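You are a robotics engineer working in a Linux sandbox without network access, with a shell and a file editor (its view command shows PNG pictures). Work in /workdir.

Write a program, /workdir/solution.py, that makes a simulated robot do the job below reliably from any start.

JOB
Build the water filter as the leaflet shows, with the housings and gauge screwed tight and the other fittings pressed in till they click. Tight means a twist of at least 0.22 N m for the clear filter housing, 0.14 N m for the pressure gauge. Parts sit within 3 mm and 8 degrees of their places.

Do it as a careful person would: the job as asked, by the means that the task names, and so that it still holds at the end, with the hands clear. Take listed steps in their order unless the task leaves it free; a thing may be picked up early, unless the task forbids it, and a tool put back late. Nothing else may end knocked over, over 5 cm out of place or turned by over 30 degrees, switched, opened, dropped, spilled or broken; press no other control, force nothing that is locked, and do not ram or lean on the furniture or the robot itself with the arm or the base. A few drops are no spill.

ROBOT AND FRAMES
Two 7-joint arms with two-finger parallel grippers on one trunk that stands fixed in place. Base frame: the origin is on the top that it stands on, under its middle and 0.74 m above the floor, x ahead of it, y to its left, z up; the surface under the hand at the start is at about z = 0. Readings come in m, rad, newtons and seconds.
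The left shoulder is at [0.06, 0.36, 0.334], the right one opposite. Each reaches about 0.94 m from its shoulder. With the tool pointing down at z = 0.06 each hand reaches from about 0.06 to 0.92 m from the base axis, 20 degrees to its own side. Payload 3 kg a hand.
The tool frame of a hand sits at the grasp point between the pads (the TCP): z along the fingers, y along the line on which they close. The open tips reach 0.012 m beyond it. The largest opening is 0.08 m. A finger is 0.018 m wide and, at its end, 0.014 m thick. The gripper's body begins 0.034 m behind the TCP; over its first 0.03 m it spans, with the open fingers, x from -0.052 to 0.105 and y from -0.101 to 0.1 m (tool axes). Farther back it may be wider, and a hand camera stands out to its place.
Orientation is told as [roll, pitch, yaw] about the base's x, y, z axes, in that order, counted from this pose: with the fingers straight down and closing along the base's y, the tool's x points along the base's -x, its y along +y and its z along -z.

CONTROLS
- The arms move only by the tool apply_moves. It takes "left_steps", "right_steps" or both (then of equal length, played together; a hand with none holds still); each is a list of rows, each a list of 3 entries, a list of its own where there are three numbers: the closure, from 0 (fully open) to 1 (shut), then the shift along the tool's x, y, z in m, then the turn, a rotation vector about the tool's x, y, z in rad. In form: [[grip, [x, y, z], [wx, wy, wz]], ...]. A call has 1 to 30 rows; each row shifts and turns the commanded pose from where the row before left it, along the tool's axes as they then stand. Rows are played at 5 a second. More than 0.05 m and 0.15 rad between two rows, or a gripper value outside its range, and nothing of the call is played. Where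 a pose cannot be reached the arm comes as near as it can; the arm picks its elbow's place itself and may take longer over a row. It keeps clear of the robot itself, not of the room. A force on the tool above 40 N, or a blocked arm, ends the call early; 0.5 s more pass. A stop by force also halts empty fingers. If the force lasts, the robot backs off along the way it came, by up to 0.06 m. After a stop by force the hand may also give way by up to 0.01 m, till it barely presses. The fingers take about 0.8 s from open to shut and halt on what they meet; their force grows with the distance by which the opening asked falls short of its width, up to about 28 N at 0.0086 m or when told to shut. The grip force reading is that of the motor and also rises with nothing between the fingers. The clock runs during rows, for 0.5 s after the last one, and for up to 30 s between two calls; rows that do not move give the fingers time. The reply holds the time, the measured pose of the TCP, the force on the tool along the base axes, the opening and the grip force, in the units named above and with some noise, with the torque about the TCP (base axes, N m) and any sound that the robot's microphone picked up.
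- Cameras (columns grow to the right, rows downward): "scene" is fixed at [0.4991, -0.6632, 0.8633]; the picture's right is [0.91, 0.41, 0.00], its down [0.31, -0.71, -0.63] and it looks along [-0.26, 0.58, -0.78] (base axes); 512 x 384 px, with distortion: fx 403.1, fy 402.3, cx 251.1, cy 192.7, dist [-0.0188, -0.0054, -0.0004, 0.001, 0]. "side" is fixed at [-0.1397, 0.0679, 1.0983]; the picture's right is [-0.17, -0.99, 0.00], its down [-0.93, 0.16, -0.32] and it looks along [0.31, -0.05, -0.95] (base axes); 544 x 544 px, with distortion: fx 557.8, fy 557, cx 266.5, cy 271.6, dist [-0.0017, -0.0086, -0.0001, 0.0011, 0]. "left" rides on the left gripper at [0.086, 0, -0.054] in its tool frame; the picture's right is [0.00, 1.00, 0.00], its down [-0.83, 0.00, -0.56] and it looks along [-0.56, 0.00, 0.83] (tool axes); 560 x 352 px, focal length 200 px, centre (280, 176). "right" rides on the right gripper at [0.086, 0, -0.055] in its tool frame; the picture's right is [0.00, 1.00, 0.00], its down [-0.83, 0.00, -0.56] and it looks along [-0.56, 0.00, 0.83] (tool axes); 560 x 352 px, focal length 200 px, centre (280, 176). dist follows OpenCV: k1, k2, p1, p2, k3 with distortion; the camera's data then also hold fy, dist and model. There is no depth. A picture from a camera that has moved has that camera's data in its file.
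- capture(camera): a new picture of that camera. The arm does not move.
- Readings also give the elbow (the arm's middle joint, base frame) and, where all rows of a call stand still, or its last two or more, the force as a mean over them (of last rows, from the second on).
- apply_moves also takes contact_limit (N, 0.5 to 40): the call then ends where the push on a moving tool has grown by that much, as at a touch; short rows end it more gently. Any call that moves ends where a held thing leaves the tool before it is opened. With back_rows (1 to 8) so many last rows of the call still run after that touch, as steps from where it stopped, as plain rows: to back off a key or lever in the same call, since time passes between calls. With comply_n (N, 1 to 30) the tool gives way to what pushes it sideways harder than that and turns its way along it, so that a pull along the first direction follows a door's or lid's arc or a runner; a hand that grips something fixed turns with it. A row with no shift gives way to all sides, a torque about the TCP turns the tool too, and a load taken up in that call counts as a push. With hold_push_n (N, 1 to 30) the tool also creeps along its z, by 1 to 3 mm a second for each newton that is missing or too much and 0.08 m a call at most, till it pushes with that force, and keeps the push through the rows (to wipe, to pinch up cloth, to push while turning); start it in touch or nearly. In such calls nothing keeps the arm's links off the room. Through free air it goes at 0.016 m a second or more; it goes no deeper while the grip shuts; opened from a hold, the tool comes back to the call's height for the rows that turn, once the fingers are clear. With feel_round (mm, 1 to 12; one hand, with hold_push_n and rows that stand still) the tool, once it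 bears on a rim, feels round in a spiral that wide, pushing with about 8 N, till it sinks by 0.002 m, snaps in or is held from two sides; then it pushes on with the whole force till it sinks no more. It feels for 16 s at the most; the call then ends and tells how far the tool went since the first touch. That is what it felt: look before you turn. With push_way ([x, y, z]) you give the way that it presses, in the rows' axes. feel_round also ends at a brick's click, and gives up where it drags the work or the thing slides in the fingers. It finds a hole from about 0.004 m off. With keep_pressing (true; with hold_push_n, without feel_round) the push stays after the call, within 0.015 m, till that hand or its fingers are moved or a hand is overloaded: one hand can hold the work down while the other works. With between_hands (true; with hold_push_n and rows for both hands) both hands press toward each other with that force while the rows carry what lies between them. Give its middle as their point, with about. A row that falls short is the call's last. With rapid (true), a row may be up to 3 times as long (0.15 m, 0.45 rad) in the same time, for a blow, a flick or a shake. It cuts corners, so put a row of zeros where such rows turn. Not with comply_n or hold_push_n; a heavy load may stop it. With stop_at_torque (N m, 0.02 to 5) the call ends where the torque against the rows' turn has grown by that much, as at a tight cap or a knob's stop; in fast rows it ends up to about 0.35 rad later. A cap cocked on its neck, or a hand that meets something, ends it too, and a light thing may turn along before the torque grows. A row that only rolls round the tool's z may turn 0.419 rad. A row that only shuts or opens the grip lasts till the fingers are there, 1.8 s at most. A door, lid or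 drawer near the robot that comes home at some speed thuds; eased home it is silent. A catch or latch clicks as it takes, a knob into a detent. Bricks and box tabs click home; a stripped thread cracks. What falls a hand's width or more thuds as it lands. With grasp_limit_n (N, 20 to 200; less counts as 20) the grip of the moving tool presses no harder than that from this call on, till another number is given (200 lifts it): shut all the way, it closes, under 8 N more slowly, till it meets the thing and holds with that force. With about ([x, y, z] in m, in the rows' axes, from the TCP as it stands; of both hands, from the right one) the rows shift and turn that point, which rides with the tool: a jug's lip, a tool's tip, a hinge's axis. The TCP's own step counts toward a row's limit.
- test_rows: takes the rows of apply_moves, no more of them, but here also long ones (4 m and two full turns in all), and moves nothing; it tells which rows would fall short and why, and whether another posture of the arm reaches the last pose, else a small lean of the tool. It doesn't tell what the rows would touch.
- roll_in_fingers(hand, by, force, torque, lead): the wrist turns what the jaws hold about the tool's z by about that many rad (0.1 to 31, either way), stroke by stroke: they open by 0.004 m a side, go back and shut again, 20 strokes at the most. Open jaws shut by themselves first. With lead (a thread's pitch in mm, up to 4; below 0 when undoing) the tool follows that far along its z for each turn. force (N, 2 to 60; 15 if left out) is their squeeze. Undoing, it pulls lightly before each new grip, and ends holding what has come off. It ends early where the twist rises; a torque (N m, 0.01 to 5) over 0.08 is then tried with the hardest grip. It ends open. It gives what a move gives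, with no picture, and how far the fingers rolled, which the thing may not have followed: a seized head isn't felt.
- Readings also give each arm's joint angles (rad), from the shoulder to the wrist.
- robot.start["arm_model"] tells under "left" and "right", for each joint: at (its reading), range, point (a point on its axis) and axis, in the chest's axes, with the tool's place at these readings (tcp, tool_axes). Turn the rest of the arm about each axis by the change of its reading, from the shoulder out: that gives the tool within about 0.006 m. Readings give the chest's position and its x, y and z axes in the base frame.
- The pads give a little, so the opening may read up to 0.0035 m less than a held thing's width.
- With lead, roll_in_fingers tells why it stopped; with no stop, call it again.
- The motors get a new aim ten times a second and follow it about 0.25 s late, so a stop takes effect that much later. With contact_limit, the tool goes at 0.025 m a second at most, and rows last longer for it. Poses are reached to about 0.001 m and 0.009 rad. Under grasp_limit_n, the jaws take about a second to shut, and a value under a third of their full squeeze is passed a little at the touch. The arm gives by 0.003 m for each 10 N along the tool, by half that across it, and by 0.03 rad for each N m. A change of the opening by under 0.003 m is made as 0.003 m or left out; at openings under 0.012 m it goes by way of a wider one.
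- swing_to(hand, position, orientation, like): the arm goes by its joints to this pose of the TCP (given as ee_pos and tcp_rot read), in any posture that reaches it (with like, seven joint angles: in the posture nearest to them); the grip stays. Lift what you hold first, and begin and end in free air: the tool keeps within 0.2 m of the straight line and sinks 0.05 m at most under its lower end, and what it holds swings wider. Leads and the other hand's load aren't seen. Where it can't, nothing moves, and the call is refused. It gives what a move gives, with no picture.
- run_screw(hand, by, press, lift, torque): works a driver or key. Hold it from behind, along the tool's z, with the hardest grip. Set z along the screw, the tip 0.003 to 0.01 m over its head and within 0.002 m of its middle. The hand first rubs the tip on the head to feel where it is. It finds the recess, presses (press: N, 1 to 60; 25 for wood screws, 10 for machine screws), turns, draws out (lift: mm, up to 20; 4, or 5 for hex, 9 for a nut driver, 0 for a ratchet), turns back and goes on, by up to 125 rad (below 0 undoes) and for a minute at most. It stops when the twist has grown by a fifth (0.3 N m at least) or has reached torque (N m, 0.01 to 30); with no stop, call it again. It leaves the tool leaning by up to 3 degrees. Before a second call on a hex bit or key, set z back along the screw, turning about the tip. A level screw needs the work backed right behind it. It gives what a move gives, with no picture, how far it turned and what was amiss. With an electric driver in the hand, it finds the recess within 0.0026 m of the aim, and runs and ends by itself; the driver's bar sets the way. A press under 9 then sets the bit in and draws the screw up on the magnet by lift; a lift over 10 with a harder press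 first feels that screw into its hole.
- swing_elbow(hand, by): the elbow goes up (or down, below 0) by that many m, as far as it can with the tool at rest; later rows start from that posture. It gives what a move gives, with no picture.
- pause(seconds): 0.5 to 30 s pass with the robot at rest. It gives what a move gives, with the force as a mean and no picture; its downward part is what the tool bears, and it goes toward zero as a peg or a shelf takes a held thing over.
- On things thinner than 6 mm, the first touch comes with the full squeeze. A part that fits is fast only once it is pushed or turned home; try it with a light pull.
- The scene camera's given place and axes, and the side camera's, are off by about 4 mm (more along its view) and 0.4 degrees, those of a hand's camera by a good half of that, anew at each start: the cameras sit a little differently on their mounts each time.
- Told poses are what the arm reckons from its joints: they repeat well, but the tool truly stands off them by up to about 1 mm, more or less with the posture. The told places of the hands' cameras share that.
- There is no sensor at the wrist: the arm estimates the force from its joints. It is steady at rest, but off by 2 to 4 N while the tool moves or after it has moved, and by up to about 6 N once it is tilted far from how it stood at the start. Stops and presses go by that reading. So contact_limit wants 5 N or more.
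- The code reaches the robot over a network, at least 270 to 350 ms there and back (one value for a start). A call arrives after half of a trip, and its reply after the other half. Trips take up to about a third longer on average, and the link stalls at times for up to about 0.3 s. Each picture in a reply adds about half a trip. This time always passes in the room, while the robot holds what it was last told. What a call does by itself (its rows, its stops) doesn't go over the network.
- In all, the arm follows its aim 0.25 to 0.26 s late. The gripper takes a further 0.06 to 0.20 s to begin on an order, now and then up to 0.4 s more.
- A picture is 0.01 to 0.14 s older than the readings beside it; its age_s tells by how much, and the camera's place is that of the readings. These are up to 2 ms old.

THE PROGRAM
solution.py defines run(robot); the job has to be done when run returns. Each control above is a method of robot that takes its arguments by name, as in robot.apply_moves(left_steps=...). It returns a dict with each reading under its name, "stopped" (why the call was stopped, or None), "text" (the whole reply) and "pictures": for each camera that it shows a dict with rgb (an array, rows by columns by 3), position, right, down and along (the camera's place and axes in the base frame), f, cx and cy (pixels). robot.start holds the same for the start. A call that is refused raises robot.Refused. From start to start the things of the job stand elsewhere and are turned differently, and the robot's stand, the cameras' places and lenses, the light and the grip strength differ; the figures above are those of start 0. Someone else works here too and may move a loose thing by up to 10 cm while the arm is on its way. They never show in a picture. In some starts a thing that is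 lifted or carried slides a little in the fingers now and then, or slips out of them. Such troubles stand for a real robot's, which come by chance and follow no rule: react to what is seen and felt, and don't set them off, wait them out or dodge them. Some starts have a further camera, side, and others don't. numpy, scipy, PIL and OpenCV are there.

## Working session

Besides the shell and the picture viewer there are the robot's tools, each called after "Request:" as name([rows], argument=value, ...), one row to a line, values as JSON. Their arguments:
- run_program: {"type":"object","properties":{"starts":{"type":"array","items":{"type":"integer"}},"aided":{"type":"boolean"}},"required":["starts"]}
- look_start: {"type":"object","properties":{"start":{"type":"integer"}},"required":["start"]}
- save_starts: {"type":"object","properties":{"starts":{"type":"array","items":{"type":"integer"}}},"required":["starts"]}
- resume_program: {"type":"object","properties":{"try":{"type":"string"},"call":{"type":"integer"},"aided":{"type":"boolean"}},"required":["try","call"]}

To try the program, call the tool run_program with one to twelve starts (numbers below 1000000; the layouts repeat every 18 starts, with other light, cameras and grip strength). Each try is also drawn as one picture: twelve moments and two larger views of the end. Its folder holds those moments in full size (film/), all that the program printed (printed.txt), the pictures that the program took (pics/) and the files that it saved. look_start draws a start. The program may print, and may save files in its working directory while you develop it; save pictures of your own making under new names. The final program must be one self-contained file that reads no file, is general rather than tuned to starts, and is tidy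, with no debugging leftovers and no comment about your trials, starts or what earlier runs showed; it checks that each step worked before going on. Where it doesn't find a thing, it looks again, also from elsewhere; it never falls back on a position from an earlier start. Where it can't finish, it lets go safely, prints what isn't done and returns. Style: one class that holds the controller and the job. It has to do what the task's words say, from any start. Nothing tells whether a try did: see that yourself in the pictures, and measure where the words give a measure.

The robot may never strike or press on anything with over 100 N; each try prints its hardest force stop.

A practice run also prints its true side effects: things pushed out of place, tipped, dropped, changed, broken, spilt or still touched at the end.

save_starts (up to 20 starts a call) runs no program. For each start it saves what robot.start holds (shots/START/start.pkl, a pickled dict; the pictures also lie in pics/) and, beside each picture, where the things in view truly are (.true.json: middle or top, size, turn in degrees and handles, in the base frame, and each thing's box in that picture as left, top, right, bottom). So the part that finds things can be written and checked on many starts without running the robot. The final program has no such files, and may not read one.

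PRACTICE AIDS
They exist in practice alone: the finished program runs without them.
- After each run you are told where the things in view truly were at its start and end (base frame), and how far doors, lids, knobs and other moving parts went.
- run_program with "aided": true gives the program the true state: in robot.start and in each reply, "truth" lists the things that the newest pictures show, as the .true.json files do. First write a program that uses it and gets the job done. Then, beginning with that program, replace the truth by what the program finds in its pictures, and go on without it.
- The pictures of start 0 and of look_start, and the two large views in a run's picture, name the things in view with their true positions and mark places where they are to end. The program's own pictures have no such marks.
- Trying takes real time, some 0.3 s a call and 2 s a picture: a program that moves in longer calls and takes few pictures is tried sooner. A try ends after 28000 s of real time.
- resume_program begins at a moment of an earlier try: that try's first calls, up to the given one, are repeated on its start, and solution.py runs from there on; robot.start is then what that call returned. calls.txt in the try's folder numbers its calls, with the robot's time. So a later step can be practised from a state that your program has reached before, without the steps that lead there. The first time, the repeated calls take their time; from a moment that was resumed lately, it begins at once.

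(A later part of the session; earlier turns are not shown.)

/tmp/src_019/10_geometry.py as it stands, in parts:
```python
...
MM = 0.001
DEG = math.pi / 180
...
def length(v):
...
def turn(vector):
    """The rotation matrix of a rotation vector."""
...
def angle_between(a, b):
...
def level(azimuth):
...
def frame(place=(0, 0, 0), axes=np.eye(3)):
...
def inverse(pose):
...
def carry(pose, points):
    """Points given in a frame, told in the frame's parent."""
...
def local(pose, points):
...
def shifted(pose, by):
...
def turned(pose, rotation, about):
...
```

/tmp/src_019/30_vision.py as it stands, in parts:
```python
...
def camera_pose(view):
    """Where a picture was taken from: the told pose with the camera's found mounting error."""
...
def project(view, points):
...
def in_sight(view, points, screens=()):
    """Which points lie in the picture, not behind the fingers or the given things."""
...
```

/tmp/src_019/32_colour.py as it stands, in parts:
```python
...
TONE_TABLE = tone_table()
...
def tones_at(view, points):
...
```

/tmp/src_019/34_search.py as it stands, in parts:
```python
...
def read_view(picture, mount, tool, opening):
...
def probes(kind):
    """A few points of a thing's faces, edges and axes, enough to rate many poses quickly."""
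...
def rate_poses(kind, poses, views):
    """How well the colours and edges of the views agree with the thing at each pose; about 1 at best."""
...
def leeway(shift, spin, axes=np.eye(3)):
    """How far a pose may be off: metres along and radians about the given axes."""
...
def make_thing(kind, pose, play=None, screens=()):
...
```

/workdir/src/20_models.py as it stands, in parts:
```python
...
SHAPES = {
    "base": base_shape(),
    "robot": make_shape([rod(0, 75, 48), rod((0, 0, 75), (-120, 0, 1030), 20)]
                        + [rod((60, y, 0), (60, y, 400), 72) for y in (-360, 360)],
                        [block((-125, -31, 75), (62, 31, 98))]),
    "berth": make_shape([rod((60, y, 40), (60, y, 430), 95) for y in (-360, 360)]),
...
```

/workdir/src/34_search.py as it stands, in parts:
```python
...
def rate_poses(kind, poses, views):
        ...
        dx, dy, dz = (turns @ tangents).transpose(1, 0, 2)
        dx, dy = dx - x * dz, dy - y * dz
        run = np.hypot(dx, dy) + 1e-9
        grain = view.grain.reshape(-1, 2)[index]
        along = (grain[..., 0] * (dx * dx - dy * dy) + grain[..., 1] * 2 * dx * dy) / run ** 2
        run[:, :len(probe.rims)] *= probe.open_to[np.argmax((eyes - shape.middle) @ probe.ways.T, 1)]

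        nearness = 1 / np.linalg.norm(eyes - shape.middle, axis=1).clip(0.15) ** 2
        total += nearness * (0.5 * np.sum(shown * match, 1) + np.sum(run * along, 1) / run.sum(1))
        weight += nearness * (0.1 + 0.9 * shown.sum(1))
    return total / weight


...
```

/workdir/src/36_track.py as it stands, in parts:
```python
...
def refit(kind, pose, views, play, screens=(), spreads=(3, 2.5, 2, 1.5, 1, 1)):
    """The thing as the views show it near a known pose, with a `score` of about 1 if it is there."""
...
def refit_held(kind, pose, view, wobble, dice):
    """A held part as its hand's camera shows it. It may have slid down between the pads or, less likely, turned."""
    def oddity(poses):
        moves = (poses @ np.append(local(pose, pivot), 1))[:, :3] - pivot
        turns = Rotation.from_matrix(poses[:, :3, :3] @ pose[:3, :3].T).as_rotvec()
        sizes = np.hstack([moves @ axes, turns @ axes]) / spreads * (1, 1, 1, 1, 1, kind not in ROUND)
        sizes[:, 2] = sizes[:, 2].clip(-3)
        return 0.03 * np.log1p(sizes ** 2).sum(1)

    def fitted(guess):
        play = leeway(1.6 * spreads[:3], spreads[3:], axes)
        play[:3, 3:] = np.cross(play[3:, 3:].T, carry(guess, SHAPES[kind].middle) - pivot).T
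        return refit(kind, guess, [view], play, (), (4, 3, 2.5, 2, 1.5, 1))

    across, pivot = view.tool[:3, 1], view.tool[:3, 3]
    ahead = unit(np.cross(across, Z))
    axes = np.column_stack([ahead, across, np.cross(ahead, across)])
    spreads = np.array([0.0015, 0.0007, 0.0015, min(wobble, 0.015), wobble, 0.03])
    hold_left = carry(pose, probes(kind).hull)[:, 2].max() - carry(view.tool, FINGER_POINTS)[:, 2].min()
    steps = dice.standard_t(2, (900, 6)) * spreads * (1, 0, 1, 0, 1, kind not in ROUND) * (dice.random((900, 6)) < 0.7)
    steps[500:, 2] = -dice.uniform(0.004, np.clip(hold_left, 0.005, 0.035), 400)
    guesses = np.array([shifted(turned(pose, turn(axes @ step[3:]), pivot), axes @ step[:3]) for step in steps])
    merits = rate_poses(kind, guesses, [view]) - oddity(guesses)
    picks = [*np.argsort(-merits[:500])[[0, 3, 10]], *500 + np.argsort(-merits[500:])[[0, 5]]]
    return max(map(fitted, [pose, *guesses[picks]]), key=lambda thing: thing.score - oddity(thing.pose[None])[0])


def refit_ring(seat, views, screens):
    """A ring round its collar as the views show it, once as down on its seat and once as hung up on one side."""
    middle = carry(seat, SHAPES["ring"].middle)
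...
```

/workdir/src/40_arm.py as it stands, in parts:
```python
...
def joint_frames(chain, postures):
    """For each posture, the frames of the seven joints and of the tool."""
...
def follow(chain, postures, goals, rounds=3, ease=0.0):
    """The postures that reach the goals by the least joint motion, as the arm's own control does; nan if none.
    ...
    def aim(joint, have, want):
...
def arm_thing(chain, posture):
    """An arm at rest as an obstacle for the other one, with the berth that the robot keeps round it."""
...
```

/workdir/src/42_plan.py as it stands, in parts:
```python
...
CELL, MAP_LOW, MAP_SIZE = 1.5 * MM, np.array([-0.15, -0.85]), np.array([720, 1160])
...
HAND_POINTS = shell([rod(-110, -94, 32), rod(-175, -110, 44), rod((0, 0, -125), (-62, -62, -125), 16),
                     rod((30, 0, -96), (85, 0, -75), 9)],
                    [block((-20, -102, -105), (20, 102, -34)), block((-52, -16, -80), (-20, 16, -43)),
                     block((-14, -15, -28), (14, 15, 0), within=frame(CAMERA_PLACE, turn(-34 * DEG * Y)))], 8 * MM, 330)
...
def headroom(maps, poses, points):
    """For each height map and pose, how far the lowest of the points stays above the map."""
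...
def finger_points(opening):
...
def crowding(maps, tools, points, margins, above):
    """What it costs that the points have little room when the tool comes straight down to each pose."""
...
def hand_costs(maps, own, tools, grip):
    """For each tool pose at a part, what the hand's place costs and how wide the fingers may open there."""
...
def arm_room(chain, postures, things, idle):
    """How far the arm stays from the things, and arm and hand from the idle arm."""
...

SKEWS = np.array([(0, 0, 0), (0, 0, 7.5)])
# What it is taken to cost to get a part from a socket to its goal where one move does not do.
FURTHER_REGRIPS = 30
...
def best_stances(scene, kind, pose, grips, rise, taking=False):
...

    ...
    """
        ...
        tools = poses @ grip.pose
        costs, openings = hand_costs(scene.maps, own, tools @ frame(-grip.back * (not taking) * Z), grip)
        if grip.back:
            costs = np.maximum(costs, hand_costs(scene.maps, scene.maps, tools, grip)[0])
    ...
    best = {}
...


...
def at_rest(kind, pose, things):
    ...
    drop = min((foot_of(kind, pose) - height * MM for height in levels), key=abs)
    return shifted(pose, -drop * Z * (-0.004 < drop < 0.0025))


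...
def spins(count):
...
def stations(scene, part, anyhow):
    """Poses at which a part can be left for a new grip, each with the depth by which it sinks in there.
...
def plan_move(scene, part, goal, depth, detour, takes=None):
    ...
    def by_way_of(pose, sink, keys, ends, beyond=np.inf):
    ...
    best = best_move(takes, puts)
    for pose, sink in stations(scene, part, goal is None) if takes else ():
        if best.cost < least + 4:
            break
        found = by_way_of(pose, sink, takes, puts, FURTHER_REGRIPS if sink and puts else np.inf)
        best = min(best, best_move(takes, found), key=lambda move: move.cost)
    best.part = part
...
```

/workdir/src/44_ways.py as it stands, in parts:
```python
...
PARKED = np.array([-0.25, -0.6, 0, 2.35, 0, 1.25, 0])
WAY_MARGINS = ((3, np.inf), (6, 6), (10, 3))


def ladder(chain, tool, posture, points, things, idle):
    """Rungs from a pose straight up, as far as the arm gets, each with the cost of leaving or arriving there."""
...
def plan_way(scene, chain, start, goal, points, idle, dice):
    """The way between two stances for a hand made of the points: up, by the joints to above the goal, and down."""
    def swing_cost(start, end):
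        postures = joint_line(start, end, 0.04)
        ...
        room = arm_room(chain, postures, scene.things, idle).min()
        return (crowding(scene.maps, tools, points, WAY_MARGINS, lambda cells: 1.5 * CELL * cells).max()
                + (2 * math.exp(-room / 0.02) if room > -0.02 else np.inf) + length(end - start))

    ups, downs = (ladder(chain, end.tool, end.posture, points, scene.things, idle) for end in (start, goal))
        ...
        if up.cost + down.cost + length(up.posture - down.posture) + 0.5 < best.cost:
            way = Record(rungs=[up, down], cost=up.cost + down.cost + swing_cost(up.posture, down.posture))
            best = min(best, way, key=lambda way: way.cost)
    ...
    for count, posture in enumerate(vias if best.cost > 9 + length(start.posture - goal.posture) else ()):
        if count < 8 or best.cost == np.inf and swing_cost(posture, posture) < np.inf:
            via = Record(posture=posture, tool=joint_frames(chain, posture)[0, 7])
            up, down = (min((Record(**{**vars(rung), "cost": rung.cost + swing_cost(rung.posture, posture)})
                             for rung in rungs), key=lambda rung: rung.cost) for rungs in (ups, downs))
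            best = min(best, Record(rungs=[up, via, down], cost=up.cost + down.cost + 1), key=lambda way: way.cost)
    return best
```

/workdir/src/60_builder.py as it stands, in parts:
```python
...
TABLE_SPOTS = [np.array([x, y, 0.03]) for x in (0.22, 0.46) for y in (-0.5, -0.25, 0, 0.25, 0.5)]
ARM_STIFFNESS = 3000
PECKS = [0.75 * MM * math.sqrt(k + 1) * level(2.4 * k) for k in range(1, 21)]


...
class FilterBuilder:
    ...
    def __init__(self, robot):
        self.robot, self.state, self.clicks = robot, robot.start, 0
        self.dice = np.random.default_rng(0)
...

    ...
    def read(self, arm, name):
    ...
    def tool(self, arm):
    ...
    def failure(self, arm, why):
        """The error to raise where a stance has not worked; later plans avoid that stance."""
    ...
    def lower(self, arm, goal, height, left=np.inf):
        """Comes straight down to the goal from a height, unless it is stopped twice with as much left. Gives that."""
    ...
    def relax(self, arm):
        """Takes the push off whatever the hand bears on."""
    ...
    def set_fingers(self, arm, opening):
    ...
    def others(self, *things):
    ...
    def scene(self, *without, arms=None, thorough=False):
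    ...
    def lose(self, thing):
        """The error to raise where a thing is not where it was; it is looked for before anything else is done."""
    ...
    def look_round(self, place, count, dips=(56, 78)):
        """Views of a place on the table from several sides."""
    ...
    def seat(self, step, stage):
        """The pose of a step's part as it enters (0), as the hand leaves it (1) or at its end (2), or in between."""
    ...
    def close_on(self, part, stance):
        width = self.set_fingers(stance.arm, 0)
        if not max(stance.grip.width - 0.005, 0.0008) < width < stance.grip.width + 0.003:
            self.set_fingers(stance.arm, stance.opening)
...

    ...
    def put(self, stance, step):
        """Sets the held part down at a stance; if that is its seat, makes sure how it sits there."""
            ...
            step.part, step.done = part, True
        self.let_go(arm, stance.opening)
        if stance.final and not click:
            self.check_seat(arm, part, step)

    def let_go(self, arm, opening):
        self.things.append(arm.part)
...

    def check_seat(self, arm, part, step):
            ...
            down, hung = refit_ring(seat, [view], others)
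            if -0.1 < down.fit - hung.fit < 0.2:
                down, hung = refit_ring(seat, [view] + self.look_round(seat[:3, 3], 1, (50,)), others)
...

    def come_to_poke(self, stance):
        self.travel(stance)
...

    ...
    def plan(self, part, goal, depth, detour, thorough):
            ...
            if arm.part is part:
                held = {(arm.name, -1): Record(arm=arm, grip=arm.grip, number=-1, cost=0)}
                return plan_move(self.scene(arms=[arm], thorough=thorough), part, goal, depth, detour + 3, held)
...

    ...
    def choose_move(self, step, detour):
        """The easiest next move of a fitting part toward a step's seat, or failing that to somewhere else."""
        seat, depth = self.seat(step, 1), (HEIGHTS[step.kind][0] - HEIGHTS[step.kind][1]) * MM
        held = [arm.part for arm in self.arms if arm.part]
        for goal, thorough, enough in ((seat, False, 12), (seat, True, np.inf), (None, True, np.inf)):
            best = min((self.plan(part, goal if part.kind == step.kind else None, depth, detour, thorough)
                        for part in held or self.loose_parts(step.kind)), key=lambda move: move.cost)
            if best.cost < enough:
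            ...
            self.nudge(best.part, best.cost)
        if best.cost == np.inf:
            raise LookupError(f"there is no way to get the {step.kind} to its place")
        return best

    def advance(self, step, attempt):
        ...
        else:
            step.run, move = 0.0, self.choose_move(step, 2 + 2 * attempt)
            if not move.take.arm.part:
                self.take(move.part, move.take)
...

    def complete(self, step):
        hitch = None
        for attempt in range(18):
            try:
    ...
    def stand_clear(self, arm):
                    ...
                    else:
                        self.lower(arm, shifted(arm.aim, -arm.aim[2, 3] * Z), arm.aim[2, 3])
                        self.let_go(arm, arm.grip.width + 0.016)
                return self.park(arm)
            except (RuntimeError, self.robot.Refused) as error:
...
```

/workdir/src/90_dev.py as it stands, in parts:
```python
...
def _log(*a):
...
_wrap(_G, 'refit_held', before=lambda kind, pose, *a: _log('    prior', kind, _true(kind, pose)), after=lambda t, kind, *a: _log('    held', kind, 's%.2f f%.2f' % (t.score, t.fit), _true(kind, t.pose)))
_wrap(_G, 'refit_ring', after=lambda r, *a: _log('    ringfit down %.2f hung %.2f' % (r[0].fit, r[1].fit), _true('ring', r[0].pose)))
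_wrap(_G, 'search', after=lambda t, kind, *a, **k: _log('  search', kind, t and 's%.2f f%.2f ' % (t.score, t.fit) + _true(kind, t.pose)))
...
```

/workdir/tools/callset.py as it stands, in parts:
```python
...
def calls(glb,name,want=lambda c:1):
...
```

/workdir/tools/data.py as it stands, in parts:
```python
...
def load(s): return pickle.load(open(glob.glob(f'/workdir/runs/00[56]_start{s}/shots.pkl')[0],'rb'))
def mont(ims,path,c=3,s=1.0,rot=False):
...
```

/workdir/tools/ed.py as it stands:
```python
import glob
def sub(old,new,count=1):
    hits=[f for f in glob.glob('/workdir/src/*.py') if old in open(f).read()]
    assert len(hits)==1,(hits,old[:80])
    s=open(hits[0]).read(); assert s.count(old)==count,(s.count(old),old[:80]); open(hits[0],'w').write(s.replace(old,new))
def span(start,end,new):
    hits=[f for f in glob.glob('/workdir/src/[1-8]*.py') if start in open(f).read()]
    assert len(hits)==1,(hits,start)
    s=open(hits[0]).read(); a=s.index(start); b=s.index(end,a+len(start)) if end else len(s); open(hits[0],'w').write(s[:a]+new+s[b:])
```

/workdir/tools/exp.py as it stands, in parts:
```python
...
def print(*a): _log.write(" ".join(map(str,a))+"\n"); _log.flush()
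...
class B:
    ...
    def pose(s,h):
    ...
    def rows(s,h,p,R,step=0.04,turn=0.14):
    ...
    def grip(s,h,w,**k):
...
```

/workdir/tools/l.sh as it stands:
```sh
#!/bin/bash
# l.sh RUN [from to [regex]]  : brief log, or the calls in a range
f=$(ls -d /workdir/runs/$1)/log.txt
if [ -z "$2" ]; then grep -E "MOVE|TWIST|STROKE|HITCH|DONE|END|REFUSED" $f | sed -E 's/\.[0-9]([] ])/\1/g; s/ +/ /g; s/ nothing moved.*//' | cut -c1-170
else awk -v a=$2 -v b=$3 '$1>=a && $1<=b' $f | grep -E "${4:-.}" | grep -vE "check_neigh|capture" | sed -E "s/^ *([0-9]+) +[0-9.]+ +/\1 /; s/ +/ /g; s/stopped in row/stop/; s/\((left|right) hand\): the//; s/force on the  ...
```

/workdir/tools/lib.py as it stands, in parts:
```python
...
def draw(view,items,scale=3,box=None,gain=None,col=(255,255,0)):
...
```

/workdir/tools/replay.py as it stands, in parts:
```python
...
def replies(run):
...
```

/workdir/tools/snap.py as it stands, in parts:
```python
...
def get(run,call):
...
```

View /tmp/p.png

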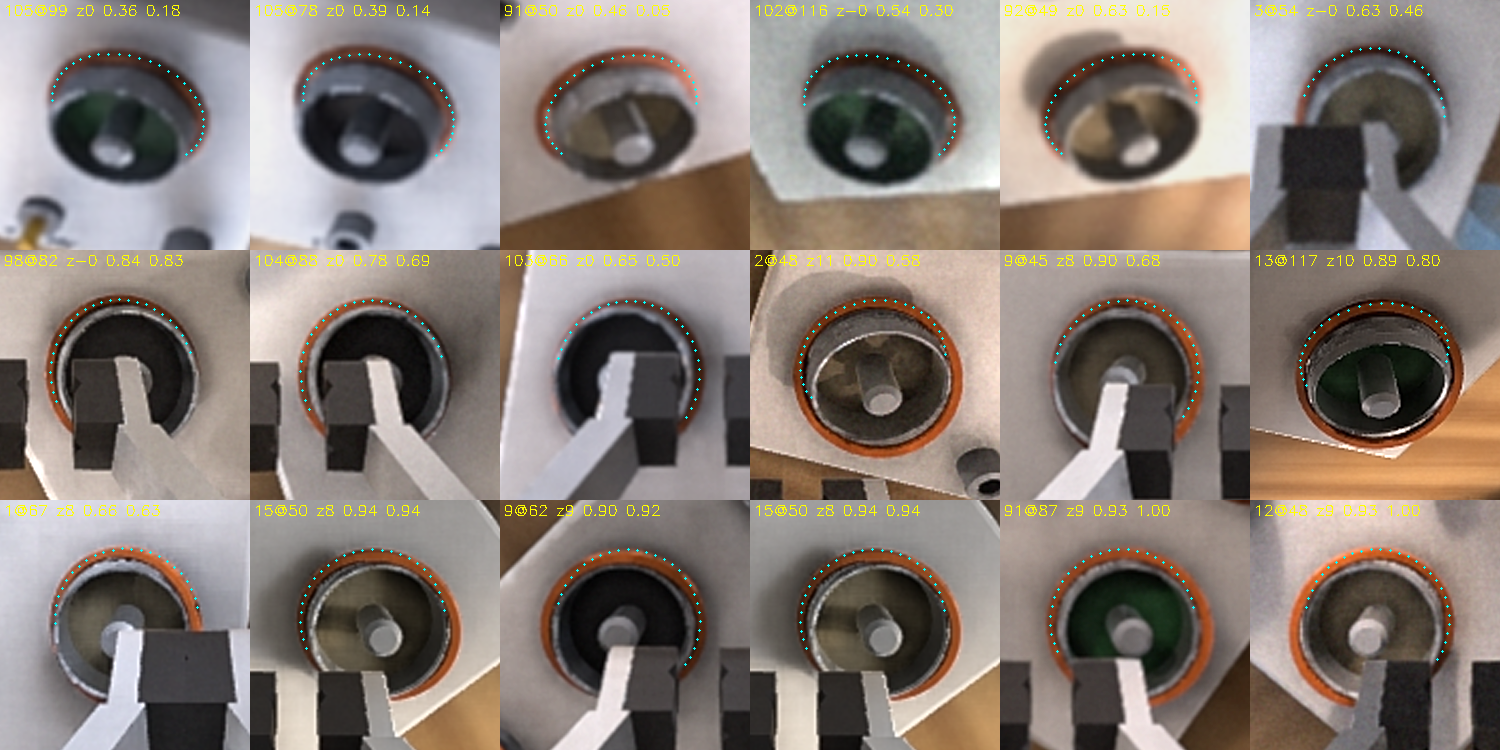

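```bash
cd /workdir/tools; export OMP_NUM_THREADS=1; head -22 ../src/10_geometry.py; cat > /tmp/a.py <<'E'
from lib import *
np.set_printoptions(suppress=True,precision=2,linewidth=200)
S=pickle.load(open('/workdir/view/ringset.pkl','rb')); rows=[]
def circle(r,z,n): return np.array([r*level(2*k*math.pi/n)+z*Z for k in range(n)])*MM
C=circle(26.8,2,120); ZONE=np.vstack([circle(r,z,60) for r in (23,25,27,29,31) for z in (1,5,9,13,17,21)])
def ring_match(pose,seat,views,screens,mode):
    a,b=[],[]
    for v in views:
        line,zone=carry(pose,C),carry(seat,ZONE); zone=zone[in_sight(v,zone)]
        line=project(v,line[in_sight(v,line,screens)]); size=0.002*v.focal/local(camera_pose(v),pose[:3,3])[2]
        gaps=np.linalg.norm(project(v,zone)[:,None]-line,axis=2).min(1,initial=99)
        T=tones_at(v,zone); w=(T//(92*23))*.025-1.4; g=(T//23%92)*.0125-.6
        a+=[np.exp(-(gaps/size)**2)]; b+=[[TONE_TABLE['orange'][T],TONE_TABLE['orange'][T]+TONE_TABLE['red'][T],np.clip((w-3*g-.3)/.5,0,1)][mode]]
    a,b=np.concatenate(a),np.concatenate(b)
    return a@b/math.sqrt((a@a+1)*(b@b+5))
for o in S:
    v=read_view(*o['view']); sc=[make_thing(*s) for s in o['screens']]; seat=o['seat']; middle=carry(seat,SHAPES['ring'].middle)
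    d=refit("ring", seat, [v], leeway((0.001, 0.001, 0.0004), 0.01), sc)
    H=[refit('ring',shifted(turned(seat, turn(0.28 * level(k * math.pi / 6)), middle), 0.0085 * Z),[v],leeway(.001,.05),sc) for k in range(12)]
    r=[o['dz'][2]]
    for mode in range(3):
        M=np.array([ring_match(h.pose,seat,[v],sc,mode) for h in H]); F=np.array([h.fit for h in H]); md=ring_match(d.pose,seat,[v],sc,mode)
        r+=[max(md,M.max()),md-M.max(),md+d.fit-(M+F).max()]
    rows.append(r)
R=np.array(rows); np.save('/tmp/R.npy',R)
for name,m in (('down',R[:,0]<3),('hung',(R[:,0]>3)&(R[:,0]<20))):
    print(name); print(np.percentile(R[m],(0,2,5,10,50,90,95,98,100),axis=0))
print(R[R[:,0]>20])
E
python < /tmp/a.py; cat > /tmp/b.py <<'E'
from replay import *
d,R=replies('019_start9')
for k in (45,99,152,160,170,180,193,230,470):
    while R[k][0]!='capture': k+=1
    print(k,[(t['centre'],t['tilt']) for t in R[k][2]['truth'] if 'ring' in t['name']])
E
python < /tmp/b.py
```

```text
import functools
import itertools
import math
from types import SimpleNamespace as Record

import cv2
import numpy as np
from scipy.spatial.transform import Rotation

MM = 0.001
DEG = math.pi / 180
X, Y, Z = np.eye(3)
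DOWN = np.diag([-1.0, 1.0, -1.0])
CORNERS = np.array(list(itertools.product((-1, 1), repeat=3)))


# ------------------------------------------------------------------ poses

def unit(v):
    return np.asarray(v, float) / (np.linalg.norm(v) + 1e-12)


down
[[-0.54  0.53 -0.05 -0.02  0.56 -0.05 -0.02  0.59 -0.05 -0.02]
 [-0.35  0.59 -0.01  0.06  0.64 -0.02  0.07  0.69 -0.02  0.07]
 [-0.27  0.63  0.01  0.08  0.67  0.02  0.08  0.7   0.02  0.08]
 [-0.25  0.68  0.06  0.15  0.7   0.05  0.15  0.74  0.05  0.15]
 [ 0.01  0.82  0.16  0.35  0.83  0.16  0.35  0.85  0.17  0.34]
 [ 0.26  0.86  0.26  0.5   0.87  0.26  0.5   0.89  0.28  0.52]
 [ 0.3   0.87  0.28  0.55  0.88  0.28  0.56  0.89  0.29  0.55]
 [ 0.38  0.88  0.31  0.56  0.88  0.31  0.56  0.9   0.32  0.58]
 [ 0.55  0.9   0.36  0.63  0.9   0.36  0.63  0.91  0.34  0.64]]
hung
[[ 6.89  0.26 -0.51 -0.79  0.26 -0.51 -0.8   0.28 -0.5  -0.82]
 [ 7.76  0.72 -0.49 -0.74  0.76 -0.49 -0.74  0.79 -0.48 -0.74]
 [ 7.9   0.78 -0.47 -0.73  0.79 -0.47 -0.73  0.81 -0.47 -0.71]
 [ 8.    0.8  -0.46 -0.71  0.8  -0.45 -0.7   0.83 -0.45 -0.7 ]
 [ 9.11  0.88 -0.33 -0.54  0.88 -0.32 -0.54  0.89 -0.31 -0.57]
 [10.28  0.93 -0.19 -0.29  0.93 -0.19 -0.29  0.94 -0.18 -0.28]
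 [10.39  0.94 -0.16 -0.19  0.94 -0.16 -0.19  0.94 -0.16 -0.19]
 [10.78  0.95 -0.13 -0.12  0.95 -0.12 -0.13  0.94 -0.12 -0.13]
 [12.17  0.95 -0.08 -0.08  0.95 -0.07 -0.08  0.95 -0.06 -0.06]]
[[65.38  0.2  -0.16 -0.23  0.21 -0.16 -0.23  0.21 -0.17 -0.24]
 [80.17  0.21 -0.21 -0.05  0.22 -0.22 -0.05  0.23 -0.23 -0.06]]
45 [([0.226, 0.367, 0.017], 0), ([0.219, 0.283, 0.017], 0), ([0.335, -0.026, 0.044], 14)]
99 [([0.163, -0.027, 0.036], 0), ([0.249, -0.027, 0.036], 0), ([0.334, -0.026, 0.036], 0)]
152 [([0.163, -0.027, 0.036], 0), ([0.249, -0.027, 0.036], 0), ([0.334, -0.026, 0.036], 0)]
165 [([0.163, -0.027, 0.036], 0), ([0.249, -0.027, 0.036], 0), ([0.334, -0.026, 0.036], 0)]
170 [([0.163, -0.027, 0.036], 0), ([0.249, -0.027, 0.036], 0), ([0.334, -0.026, 0.036], 0)]
198 [([0.162, -0.027, 0.036], 0), ([0.248, -0.027, 0.036], 0), ([0.334, -0.027, 0.036], 0)]
198 [([0.162, -0.027, 0.036], 0), ([0.248, -0.027, 0.036], 0), ([0.334, -0.027, 0.036], 0)]
241 [([0.162, -0.027, 0.036], 0), ([0.248, -0.028, 0.036], 0), ([0.334, -0.027, 0.036], 0)]
473 [([0.16, -0.027, 0.036], 0), ([0.246, -0.027, 0.036], 0), ([0.332, -0.026, 0.036], 0)]
```

```bash
cd /workdir/tools; export OMP_NUM_THREADS=1; cat > /tmp/e.py <<'E'
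from ed import *
span("def refit_ring(seat, views, screens):",None,'''def circle(radius, height, count):
    return np.array([radius * spin[:, 0] + height * Z for spin in spins(count)]) * MM


def refit_ring(seat, views, screens):
    """A ring round its collar as the views show it, once as down on its seat and once as hung up on one side.

    Its `match` tells how well it accounts for all the orange round the collar.
    """
    def fitted(pose, play):
        ring, expected = refit("ring", pose, views, play, screens), []
        line = carry(ring.pose, circle(26.8, 2, 120))
        for view, points in zip(views, zones):
            gaps = project(view, points)[:, None] - project(view, line[in_sight(view, line, screens)])
            gaps *= local(camera_pose(view), pose[:3, 3])[2] / view.focal / 0.002
            expected += list(np.exp(-np.sum(gaps ** 2, 2)).max(1, initial=0))
        ring.match = orange @ expected / math.sqrt((np.dot(expected, expected) + 1) * (orange @ orange + 5))
        ring.score = ring.match + ring.fit
        return ring

    zone = carry(seat, np.vstack([circle(r, z, 60) for r in range(23, 32, 2) for z in range(1, 22, 4)]))
    zones, middle = [zone[in_sight(view, zone)] for view in views], carry(seat, SHAPES["ring"].middle)
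    orange = (TONE_TABLE["orange"] + TONE_TABLE["red"])[np.concatenate(list(map(tones_at, views, zones)))]
    askew = [shifted(turned(seat, turn(0.28 * spin[:, 0]), middle), 0.0085 * Z) for spin in spins(12)]
    return (fitted(seat, leeway((0.001, 0.001, 0.0004), 0.01)),
            max((fitted(pose, leeway(0.001, 0.05)) for pose in askew), key=lambda ring: ring.score))
''')
span('''            if -0.1 < down.fit - hung.fit < 0.2:''','''    def come_to_poke''','''            if abs(down.score - hung.score) < 0.2:
                down, hung = refit_ring(seat, [view] + self.look_round(seat[:3, 3], 1, (50,)), others)
            seen = hung if hung.score > down.score else down
        else:
            seen = refit(part.kind, seat, [view], leeway(0.001, 0.02), others)
        part.pose = seen.pose
        if (seen.match if part.kind == "ring" else seen.fit) < 0.45:
            raise self.lose(part)

''')
sub('''        self.let_go(arm, stance.opening)
        if stance.final and not click:''','''        self.let_go(arm, stance.opening)
        if part.kind == "ring" and self.set_fingers(arm, 0) > THINNEST:
            arm.part, self.things = part, self.others(part)
            raise self.failure(arm, "the ring clings to the fingers")
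        if stance.final and not click:''')
sub("max(stance.grip.width - 0.005, 0.0008)","max(stance.grip.width - 0.005, THINNEST)")
sub("ARM_STIFFNESS = 3000\n","ARM_STIFFNESS = 3000\nTHINNEST = 0.0008\n")
sub("(-0.004 < drop < 0.0025))","(-0.004 < drop < (0.004 if kind == \"ring\" else 0.0025)))")
sub("_log('    ringfit down %.2f hung %.2f' % (r[0].fit, r[1].fit)","_log('    ringfit down %.2f hung %.2f m%.2f' % (r[0].score, r[1].score, max(r[0].match, r[1].match))")
E
python < /tmp/e.py; cat > /tmp/a.py <<'E'
from snap import get
import lib,time
from lib import *
np.set_printoptions(suppress=True,precision=2,linewidth=200)
b=get('020_start90',108); arm=b.arms[0]
q=b.read(arm,'joint angles'); print(q,arm.chain.low,arm.chain.high)
pts=np.vstack([HAND_POINTS,finger_points(.002),local(arm.grip.pose,probes('ring').hull)]); idle=arm_thing(arm.other.chain,b.read(arm.other,'joint angles')); sc=b.scene()
for r in ladder(arm.chain,b.tool(arm),q,pts,sc.things,idle): print(r.tool[:3,3],r.posture,r.cost,headroom([sc.maps[3],sc.maps[6]],r.tool[None],pts).ravel(),arm_room(arm.chain,r.posture,sc.things,idle))
r=follow(arm.chain,r.posture,shifted(r.tool,.03*Z),4); print(r)
E
python < /tmp/a.py
```

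```text
Not done: ring, cream, black, green, housing, housing, housing, elbow, gauge, stopper, knob, spout (there is no free way for the arm).
replayed to 109 ['replay', 'run', 'stand_clear', 'lower', 'play', 'call']
[ 0.2  0.1 -0.2  3.   0.4  0.9 -0. ] [-2.8 -1.6 -2.8  0.8 -2.8 -0.5 -3.5] [2.8 1.6 2.8 3.  2.8 3.  2. ]
[0.2 0.3 0.1] [ 0.2  0.1 -0.2  3.   0.4  0.9 -0. ] 5.848112088304925 [-0.4 -0.4] [0.]
[0.2 0.3 0.1] [ 0.2 -0.  -0.3  3.   0.3  1.   0.1] 4.348112088304925 [-0.4 -0.4] [0.]
[[nan nan nan nan nan nan nan]]
```

```bash
cd /workdir/tools; export OMP_NUM_THREADS=1; cat > /tmp/e.py <<'E'
from ed import *
sub('''        return (crowding(scene.maps, tools, points, WAY_MARGINS, lambda cells: 1.5 * CELL * cells).max()
                + (2 * math.exp(-room / 0.02) if room > -0.02 else np.inf) + length(end - start))
''','''        costs = crowding(scene.maps, tools, points, WAY_MARGINS, lambda cells: 1.5 * CELL * cells)
        return (max(min(costs.max(), TIGHT_END), costs[3:-2].max(initial=0))
                + (2 * math.exp(-room / 0.02) if room > -0.02 else np.inf) + length(end - start))
''')
sub('''        if count < 8 or best.cost == np.inf and swing_cost(posture, posture) < np.inf:''','''        if (count < 8 or best.cost == np.inf) and swing_cost(posture, posture) < TIGHT_END:''')
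sub('''WAY_MARGINS = ((3, np.inf), (6, 6), (10, 3))
''','''WAY_MARGINS = ((3, np.inf), (6, 6), (10, 3))
# What it costs that a swing begins or ends with less than the least margin.
TIGHT_END = 60
''')
sub('''    for pose, sink in stations(scene, part, goal is None) if takes else ():
        if best.cost < least + 4:
            break
        found = by_way_of(pose, sink, takes, puts, FURTHER_REGRIPS if sink and puts else np.inf)
''','''    for drop, (pose, sink) in itertools.product((0, 0.005, 0.02), stations(scene, part, goal is None)):
        if not takes or best.cost < least + 4 or drop and (best.cost < np.inf or goal is not None or -1 not in grips):
            break
        found = by_way_of(shifted(pose, drop * Z), sink, takes, puts, FURTHER_REGRIPS if sink and puts else np.inf)
''')
sub('''        held = [arm.part for arm in self.arms if arm.part]
        for goal, thorough, enough in ((seat, False, 12), (seat, True, np.inf), (None, True, np.inf)):
''','''        held = [arm.part for arm in self.arms if arm.part]
        goals = [(seat, False, 12), (seat, True, np.inf)] + [(shifted(seat, 0.005 * Z), True, np.inf)] * (not depth)
        for goal, thorough, enough in goals * (self.tries_in_hand < 6) + [(None, True, np.inf)]:
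''')
sub('''        if best.cost == np.inf:
            raise LookupError(f"there is no way''','''        if held and (best.cost == np.inf or self.tries_in_hand > 8):
            self.set_down_here(next(arm for arm in self.arms if arm.part))
            raise self.lose(held[0])
        if best.cost == np.inf:
            raise LookupError(f"there is no way''')
sub('''            step.run, move = 0.0, self.choose_move(step, 2 + 2 * attempt)
''','''            self.tries_in_hand = self.tries_in_hand + 1 if any(arm.part for arm in self.arms) else 0
            step.run, move = 0.0, self.choose_move(step, 2 + 2 * attempt)
''')
sub("self.robot, self.state, self.clicks = robot, robot.start, 0","self.robot, self.state, self.clicks, self.tries_in_hand = robot, robot.start, 0, 0")
sub('''                        self.lower(arm, shifted(arm.aim, -arm.aim[2, 3] * Z), arm.aim[2, 3])
                        self.let_go(arm, arm.grip.width + 0.016)
''','''                        self.set_down_here(arm)
''')
sub('''    def let_go(self, arm, opening):''','''    def set_down_here(self, arm):
        """Lowers the held part till it bears on whatever is below, and lets go."""
        self.lower(arm, shifted(arm.aim, -arm.aim[2, 3] * Z), arm.aim[2, 3])
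        self.relax(arm)
        arm.part.pose = self.tool(arm) @ inverse(arm.grip.pose)
        self.let_go(arm, arm.grip.width + 0.016)

    def let_go(self, arm, opening):''')
sub("for attempt in range(18):","for attempt in range(30):")
E
python < /tmp/e.py; cat > t_snap.py <<'E'
from snap import get
import lib,time,sys
from lib import *
np.set_printoptions(suppress=True,precision=2,linewidth=200)
def st(s): return f"{s.arm.name} {(s.tool[:3,3]*1000).round()} tilt{angle_between(s.tool[:3,2],-Z)/DEG:.0f} op{s.opening*1000:.0f} c{s.cost:.1f}" if hasattr(s,'tool') else 'held'
for a in sys.argv[1:]:
    run,call=a.split('@'); b=get(run,int(call)); step=next(s for s in b.steps if not s.done); b.tries_in_hand=0
    b.nudge=lambda *a: print('nudge'); b.set_down_here=lambda *a: print('set down'); t=time.time()
    try: m=b.choose_move(step,2)
    except (LookupError,RuntimeError) as e: print(a,e); continue
    print(a,m.part.kind,'up',m.part.pose[2,:3],st(m.take),'->',st(m.put),m.put.final,m.put.part[2],m.put.depth,'w%.0f'%(m.put.grip.width*1e3),'%.0fs'%(time.time()-t))
    arm=m.put.arm; pts=np.vstack([HAND_POINTS,finger_points(b.read(arm,'opening'))]+([local(arm.grip.pose,probes(arm.part.kind).hull)] if arm.part else []))
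    w=plan_way(b.scene(),arm.chain,Record(tool=b.tool(arm),posture=b.read(arm,'joint angles')),m.put if arm.part else m.take,pts,arm.idle_twin,b.dice); print('  way',w.cost,[(r.tool[:3,3]*1e3).round() for r in getattr(w,'rungs',[])])
E
python t_snap.py 020_start90@108 020_start100@98 020_start92@274 020_start90@83 020_start103@70
```

```text
020_start90@108 ring up [-0. -0.  1.] held -> left [326.  -8.  70.] tilt50 op14 c20.3 True [0.   0.   1.   0.06] 0.0 w4 1s
  way 70.38077827572229 [array([189., 338.,  83.]), array([446., 262., 461.]), array([326.,  -8., 160.])]
Not done: ring, ring, cream, black, green, housing, housing, housing, elbow, gauge, stopper, knob, spout (there is no way to get the ring to its place).
replayed to 99 ['replay', 'run', 'stand_clear', 'lower', 'play', 'call']
020_start100@98 ring up [-0.1  0.   1. ] held -> right [ 492. -322.   17.] tilt42 op14 c2.1 False [-0.1 -0.1  1.   0. ] 0.0 w4 2s
  way 4.55877681306507 [array([ 301., -125.,  187.]), array([ 492., -322.,  197.])]
Not done: housing, elbow, gauge, stopper, knob, spout (there is no way to get the housing to its place).
replayed to 275 ['replay', 'run', 'stand_clear', 'lower', 'play', 'call']
set down
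020_start92@274 the housing is not where it was
replayed to 84 ['take', 'approach', 'travel', 'park', 'swing', 'call']
020_start90@83 ring up [ 0. -0.  1.] right [192. 383.  30.] tilt45 op14 c9.5 -> right [279.  -3.  71.] tilt45 op10 c2.2 True [0.  0.  1.  0.1] 0.0 w4 1s
  way 66.8429627898285 [array([ 446., -458.,  461.]), array([192., 383., 180.])]
replayed to 71 ['take', 'approach', 'travel', 'glide', 'play', 'call']
020_start103@70 ring up [ 0. -0.  1.] right [262. 322.  30.] tilt15 op14 c3.8 -> right [236.  99.  69.] tilt15 op10 c3.5 True [0.  0.  1.  0.1] 0.0 w4 4s
  way 7.558129485292889 [array([354., -31., 409.]), array([262., 322., 150.])]
```

```bash
cd /workdir/tools; export OMP_NUM_THREADS=1; cat > /tmp/e.py <<'E'
from ed import *
sub('''        return (max(min(costs.max(), TIGHT_END), costs[3:-2].max(initial=0))
                + (2 * math.exp(-room / 0.02) if room > -0.02 else np.inf) + length(end - start))
''','''        costs[:3] = costs[:3].clip(0, TIGHT_START if leaving else np.inf)
        return costs.max() + (2 * math.exp(-room / 0.02) if room > -0.02 else np.inf) + length(end - start)
''')
sub("    def swing_cost(start, end):","    def swing_cost(start, end, leaving=False):")
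sub("swing_cost(posture, posture) < TIGHT_END:","swing_cost(posture, posture) < np.inf:")
sub('''# What it costs that a swing begins or ends with less than the least margin.
TIGHT_END = 60
''','''# What it costs that a way begins with less than the least margin.
TIGHT_START = 60
''')
sub("cost=up.cost + down.cost + swing_cost(up.posture, down.posture))","cost=up.cost + down.cost + swing_cost(up.posture, down.posture, True))")
span('''            via = Record(posture=posture, tool=joint_frames''','''    return best''','''            via = Record(posture=posture, tool=joint_frames(chain, posture)[0, 7])
            out = [up.cost + swing_cost(up.posture, posture, True) for up in ups]
            back = [down.cost + swing_cost(down.posture, posture) for down in downs]
            way = Record(rungs=[ups[np.argmin(out)], via, downs[np.argmin(back)]], cost=min(out) + min(back) + 1)
            best = min(best, way, key=lambda way: way.cost)
''')
sub('''        costs, openings = hand_costs(scene.maps, own, tools @ frame(-grip.back * (not taking) * Z), grip)
''','''        drawn_back = tools @ frame(-grip.back * (not taking) * Z)
        costs, openings = hand_costs(scene.maps, scene.maps if number == HELD else own, drawn_back, grip)
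''')
sub("or -1 not in grips)","or HELD not in grips)")
sub('''SKEWS = np.array''','''# The number of the grip by which a part is held now.
HELD = -1
SKEWS = np.array''')
sub("{(arm.name, -1): Record(arm=arm, grip=arm.grip, number=-1, cost=0)}","{(arm.name, HELD): Record(arm=arm, grip=arm.grip, number=HELD, cost=0)}")
E
python < /tmp/e.py; python t_snap.py 020_start90@108 020_start100@98 020_start92@274; cat > /tmp/a.py <<'E'
from lib import *
from callset import calls
for c in calls('020_start92','refit_held',lambda c:c.call==274):
    kind,pose,v,w,dice=c.args; t=refit_held(*c.args)
    print(t.score,t.fit,rate_poses(kind,np.array([pose,shifted(pose,.012*Z),shifted(pose,.024*Z)]),[v]))
    mont([draw(v,[(SHAPES[kind],p)],1.3,[0,0,560,352]) for p in (pose,shifted(pose,.024*Z))],'/tmp/p.png',2)
E
python < /tmp/a.py
```

```text
020_start90@108 ring up [-0. -0.  1.] held -> left [326.  -8.  70.] tilt50 op14 c20.3 True [0.   0.   1.   0.06] 0.0 w4 1s
  way 70.38077827572229 [array([189., 338.,  83.]), array([446., 262., 461.]), array([326.,  -8., 160.])]
020_start100@98 ring up [-0.15  0.    0.99] held -> right [ 318. -117.   68.] tilt35 op10 c3.3 True [0.   0.   1.   0.06] 0.0 w4 1s
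  way 1.665881441389069 [array([ 301., -125.,  157.]), array([ 318., -117.,  158.])]
020_start92@274 housing up [-1.   -0.   -0.01] held -> left [ 422. -104.   24.] tilt0 op79 c0.9 False [-1.    0.   -0.    0.05] 0.0 w55 1s
  way 3.062961534404722 [array([440., 304., 185.]), array([ 422., -104.,  144.])]
0.9080248053614708 0.7687061398552012 [0.6572696  1.15884185 1.56499589]
```

View /tmp/p.png

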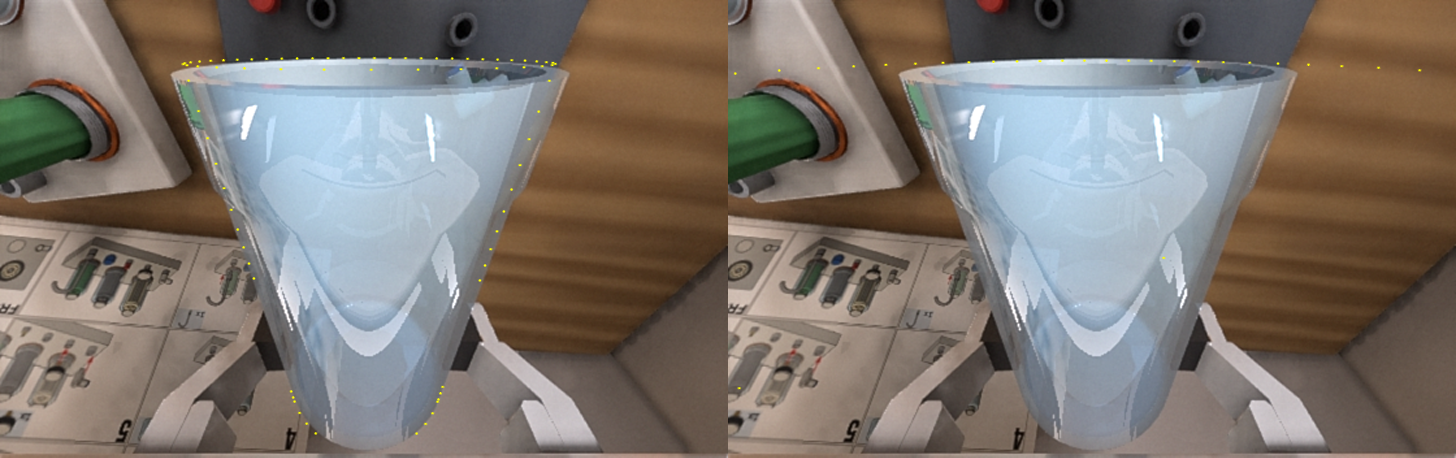

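```bash
cd /workdir/tools; export OMP_NUM_THREADS=1; cat > /tmp/e.py <<'E'
from ed import *
sub('''        total += nearness * (0.5 * np.sum(shown * match, 1) + np.sum(run * along, 1) / run.sum(1))
        weight += nearness * (0.1 + 0.9 * shown.sum(1))
''','''        run /= run.sum(1, keepdims=True)
        total += nearness * (0.5 * np.sum(shown * match, 1) + np.sum(run * along, 1))
        weight += nearness * (0.1 + 0.9 * np.maximum(shown.sum(1), 0.9 * np.sum(run * view.free.ravel()[index], 1)))
''')
sub('''    steps[500:, 2] = -dice.uniform(0.004, np.clip(hold_left, 0.005, 0.035), 400)
''','''    steps[:, 2] = [*steps[:500, 2].clip(None, 0.008), *-dice.uniform(0.004, np.clip(hold_left, 0.005, 0.035), 400)]
''')
E
python < /tmp/e.py; cd ..; tools/s.sh 020_start91 250 270 | cut -c1-130;echo; tools/s.sh 020_start91 298 311 | cut -c1-130; echo; tools/s.sh 020_start92 192 205 | cut -c1-130; echo; tools/s.sh 020_start98 256 260 | cut -c1-130;  tools/s.sh 020_start98 276 290 | cut -c1-170
```

```text
250 . l 3 [257.0 -59.2 171.3] op 31.0 
251 . l swing [413.9 121.3 335.4] op 31.0 dq0.01
252 prior housing [414.1 121.2 281.2] err[-0.9 0.2 -1.8] tilt 0.2/1
252 held housing s0.96 f0.78 [414.6 120.9 282.2] err[-0.4 -0.1 -0.8] tilt 1.7/1
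252 track base s0.75 f0.84 d[-0.5 2.1 -0.0] [325.6 106.2 28.0] err[-0.4 1.2 -1.0] tilt 0.0/0 yaw -4.4/-4.0
252 track base s0.52 f0.40 d[-0.4 2.2 0.0] [333.7 104.2 28.0] err[7.7 -0.8 -1.0] tilt 0.0/0 yaw -5.0/-4.0
253 . l 2 [413.9 120.5 251.8] op 31.0 
254 prior housing [413.0 121.6 197.6] err[-1.0 0.6 -1.4] tilt 1.5/1
254 held housing s1.04 f0.81 [413.0 123.2 197.6] err[-1.0 2.2 -1.4] tilt 2.2/1
254 track base s0.63 f0.76 d[-0.0 1.5 0.0] [326.0 105.5 28.0] err[0.0 0.5 -1.0] tilt 0.0/0 yaw -4.9/-4.0
254 track base s0.39 f0.37 d[0.8 1.1 0.0] [335.9 105.1 28.0] err[9.9 0.1 -1.0] tilt 0.0/0 yaw -4.7/-4.0
255 . l 25 C8 [413.6 120.5 159.8] e[0.1 -0.2 4.4] op 31.0 ! stop 25
256 . l 2 C8 [413.7 120.7 159.5] e[0.2 -0.1 4.1] op 31.0 ! stop 2
258 . l 5 C8 [412.4 122.0 155.6] op 31.0 
259 . l 5 [412.3 122.1 195.8] op 48.8 
260 track base s0.68 f0.87 d[-0.6 2.4 -0.2] [325.5 106.4 27.8] err[-0.5 1.4 -1.2] tilt 0.0/0 yaw -4.2/-4.0
260 track base s0.25 f0.19 d[0.0 0.4 -0.0] [332.1 114.4 28.0] err[6.1 9.4 -1.0] tilt 0.0/0 yaw -4.3/-4.0
260 check_seat housing s0.71 f0.44 d[-0.2 0.3 0.1] [413.4 122.0 101.1] err[0.4 -1.0 -0.9] tilt 0.3/0
260 HITCH housing is not where it was 
261 . l swing [446.4 458.7 461.5] op 48.8 dq0.01
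262 . r swing [402.7 -0.1 208.1] op 41.0 dq0.18
263 . r 1 [402.7 -0.1 208.0] op 80.0 
265 . r swing [414.8 222.2 221.3] op 80.0 dq0.07
267 . r swing [524.4 173.3 208.7] op 80.0 dq0.01
268 search housing s0.80 f0.56 [413.3 122.8 100.2] err[0.3 -0.2 -1.8] tilt 0.4/0
268 STROKE housing left [413.6 121.7 149.9] tilt15 op41 c4.1 sweep285
269 . r 1 [524.2 173.1 238.3] op 80.0 
270 . r swing [446.1 -459.4 462.2] op 80.0 dq0.02

298 . l 1 [413.4 124.1 149.3] op 40.9 
298 TWIST 0.72 run3.06
298 DONE housing run3.06
298 MOVE elbow left [390.5 520.7 25.1] tilt30 op55 c4.9 -> left [342.5 475.5 44.8] tilt60 op55 c6.8 w37 z35 gc1.1 cpu77 real1411
299 . l 5 [413.6 124.4 359.7] op 40.9 
300 . l swing [391.1 519.9 355.2] op 40.9 dq0.02
301 . l 1 [391.0 520.4 355.0] op 54.7 
302 approach elbow s0.01 f0.00 d[0.0 0.0 0.0] [382.8 534.0 16.5] err[-0.2 -0.0 0.5] tilt 90.0/90 yaw -149.8/30.0
302 approach elbow s0.02 f0.00 d[0.0 0.0 0.0] [378.8 546.0 16.5] err[-4.2 12.0 0.5] tilt 90.0/90 yaw -149.8/30.0
302 HITCH elbow is not where it was 
303 . l 1 [390.8 520.3 385.8] op 54.7 
304 . l swing [470.1 484.6 221.7] op 54.7 dq0.33
305 . l 1 [470.2 484.6 221.8] op 79.8 
307 . l swing [333.2 621.0 221.3] op 79.8 dq0.07
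309 . l swing [483.1 604.2 207.6] op 79.8 dq0.05
310 search elbow s1.05 f0.63 [383.4 533.8 17.0] err[0.4 -0.2 1.0] tilt 92.1/90 yaw -150.1/30.0
310 MOVE elbow left [391.7 519.5 25.4] tilt48 op55 c2.2 -> left [342.5 475.4 45.9] tilt42 op55 c10.5 w37 z36 gc0.3 cpu94 real1453
311 . l swing [391.7 519.1 145.7] op 79.8 dq0.23

192 . r 1 [248.9 52.9 150.6] op 40.8 
192 TWIST 0.64 run3.04
192 DONE housing run3.04
192 MOVE housing left [447.8 568.0 27.3] tilt15 op49 c1.0 -> left [334.0 69.6 155.4] tilt75 op49 c2.9 final w31 z110 gc0.8 cpu47 r
193 . r 2 [248.3 52.9 210.5] op 40.8 
194 . r swing [445.5 -458.8 461.9] op 40.8 dq0.01
195 . l swing [447.8 567.9 147.6] op 64.8 dq0.13
196 . l 1 [447.7 567.7 147.3] op 48.8 
197 HITCH elbow is not where it was 
198 . l swing [491.9 390.8 208.5] op 48.8 dq0.01
199 . l 1 [491.8 390.7 208.4] op 79.6 
201 . l swing [321.4 292.4 222.0] op 79.6 dq0.02
203 . l swing [359.6 501.8 208.0] op 79.6 dq0.03
204 search elbow s0.89 f0.52 [369.4 380.5 17.2] err[-0.6 -0.5 1.2] tilt 90.7/90 yaw -141.3/38.0
204 MOVE housing left [447.8 568.0 27.3] tilt15 op49 c1.0 -> left [334.0 69.6 155.4] tilt75 op49 c2.9 final w31 z110 gc0.8 cpu50 r
205 . l swing [447.5 568.3 147.5] op 79.6 dq0.11

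256 . r 2 [394.3 294.6 144.2] e[-0.3 -0.3 -1.1] op 78.7 
257 . r swing [445.9 -458.7 462.0] op 78.7 dq0.01
258 . l swing [488.8 312.6 155.5] op 48.8 dq0.02
259 approach housing s0.51 f0.28 d[0.4 -0.1 -0.0] [432.8 301.9 35.5] err[-1.2 7.9 -0.5] tilt 90.2/91
259 approach housing s1.05 f0.63 d[-0.5 -0.1 0.0] [432.9 293.9 35.5] err[-1.1 -0.1 -0.5] tilt 90.4/91
259 HITCH housing has moved a little 
259 MOVE housing left [489.0 304.8 35.3] tilt45 op49 c1.1 -> left [247.1 7.1 158.4] tilt45 op49 c3.7 final w31 z113 gc0.0 cpu67 re
260 . l 1 [488.9 304.8 155.6] op 48.8 
276 . l swing [569.6 273.0 186.7] op 79.9 dq0.06
277 . l 1 [569.5 272.8 186.6] op 79.9 
278 approach housing s0.91 f0.55 d[0.0 0.5 0.0] [575.4 271.6 27.3] err[-0.6 0.6 -0.7] tilt 90.7/91
279 . l 3 [569.1 273.4 83.6] op 79.9 
280 approach housing s0.86 f0.58 d[-0.3 -0.1 0.0] [575.2 271.5 27.3] err[-0.8 0.5 -0.7] tilt 89.9/91
280 approach housing s0.86 f0.58 d[-0.2 0.8 0.0] [575.2 271.4 27.3] err[-0.8 0.4 -0.7] tilt 90.1/91
281 . l 13 C8 [569.1 273.6 36.5] op 79.9 
282 . l 1 [569.1 273.6 36.5] op 54.2 
283 . l 3 [568.8 273.5 61.0] op 54.2 
284 . l 4 [568.9 274.0 240.4] op 54.2 
285 REFUSED swing_to it found no way there; nothing moved {hand: left, position: [0.24010505412265015, 6.985919770072409e-05, 0.2753975783458033], ori
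286 . l 30 [321.1 60.2 231.8] op 54.2 
287 . l 12 [253.6 8.7 267.3] e[13.5 8.6 -8.1] op 54.2 ! left hand out of reach, approached as far as the arm can: row 11 (row 11: the arm would meet t
287 HITCH arm did not get through 
287 MOVE housing held -> left [249.6 16.4 95.4] tilt75 op71 c7.9 final w55 z50 gc2.3 cpu70 real1264
288 . l swing [249.5 16.3 215.0] op 54.2 dq0.01
289 prior housing [247.0 7.0 220.9] err[0.0 -1.0 -0.1] tilt 0.1/0
289 held housing s0.72 f0.66 [247.7 8.3 220.2] err[0.7 0.3 -0.8] tilt 1.5/0
289 track base s0.72 f0.91 d[0.3 0.1 0.0] [336.7 9.3 28.0] err[0.7 -0.7 -1.0] tilt 0.0/0 yaw 165.7/166.0
289 track base s0.53 f0.52 d[-0.5 -0.8 0.0] [329.9 11.3 28.0] err[-6.1 1.3 -1.0] tilt 0.0/0 yaw 165.5/166.0
290 . l 1 [249.1 15.6 193.7] op 54.0 
```

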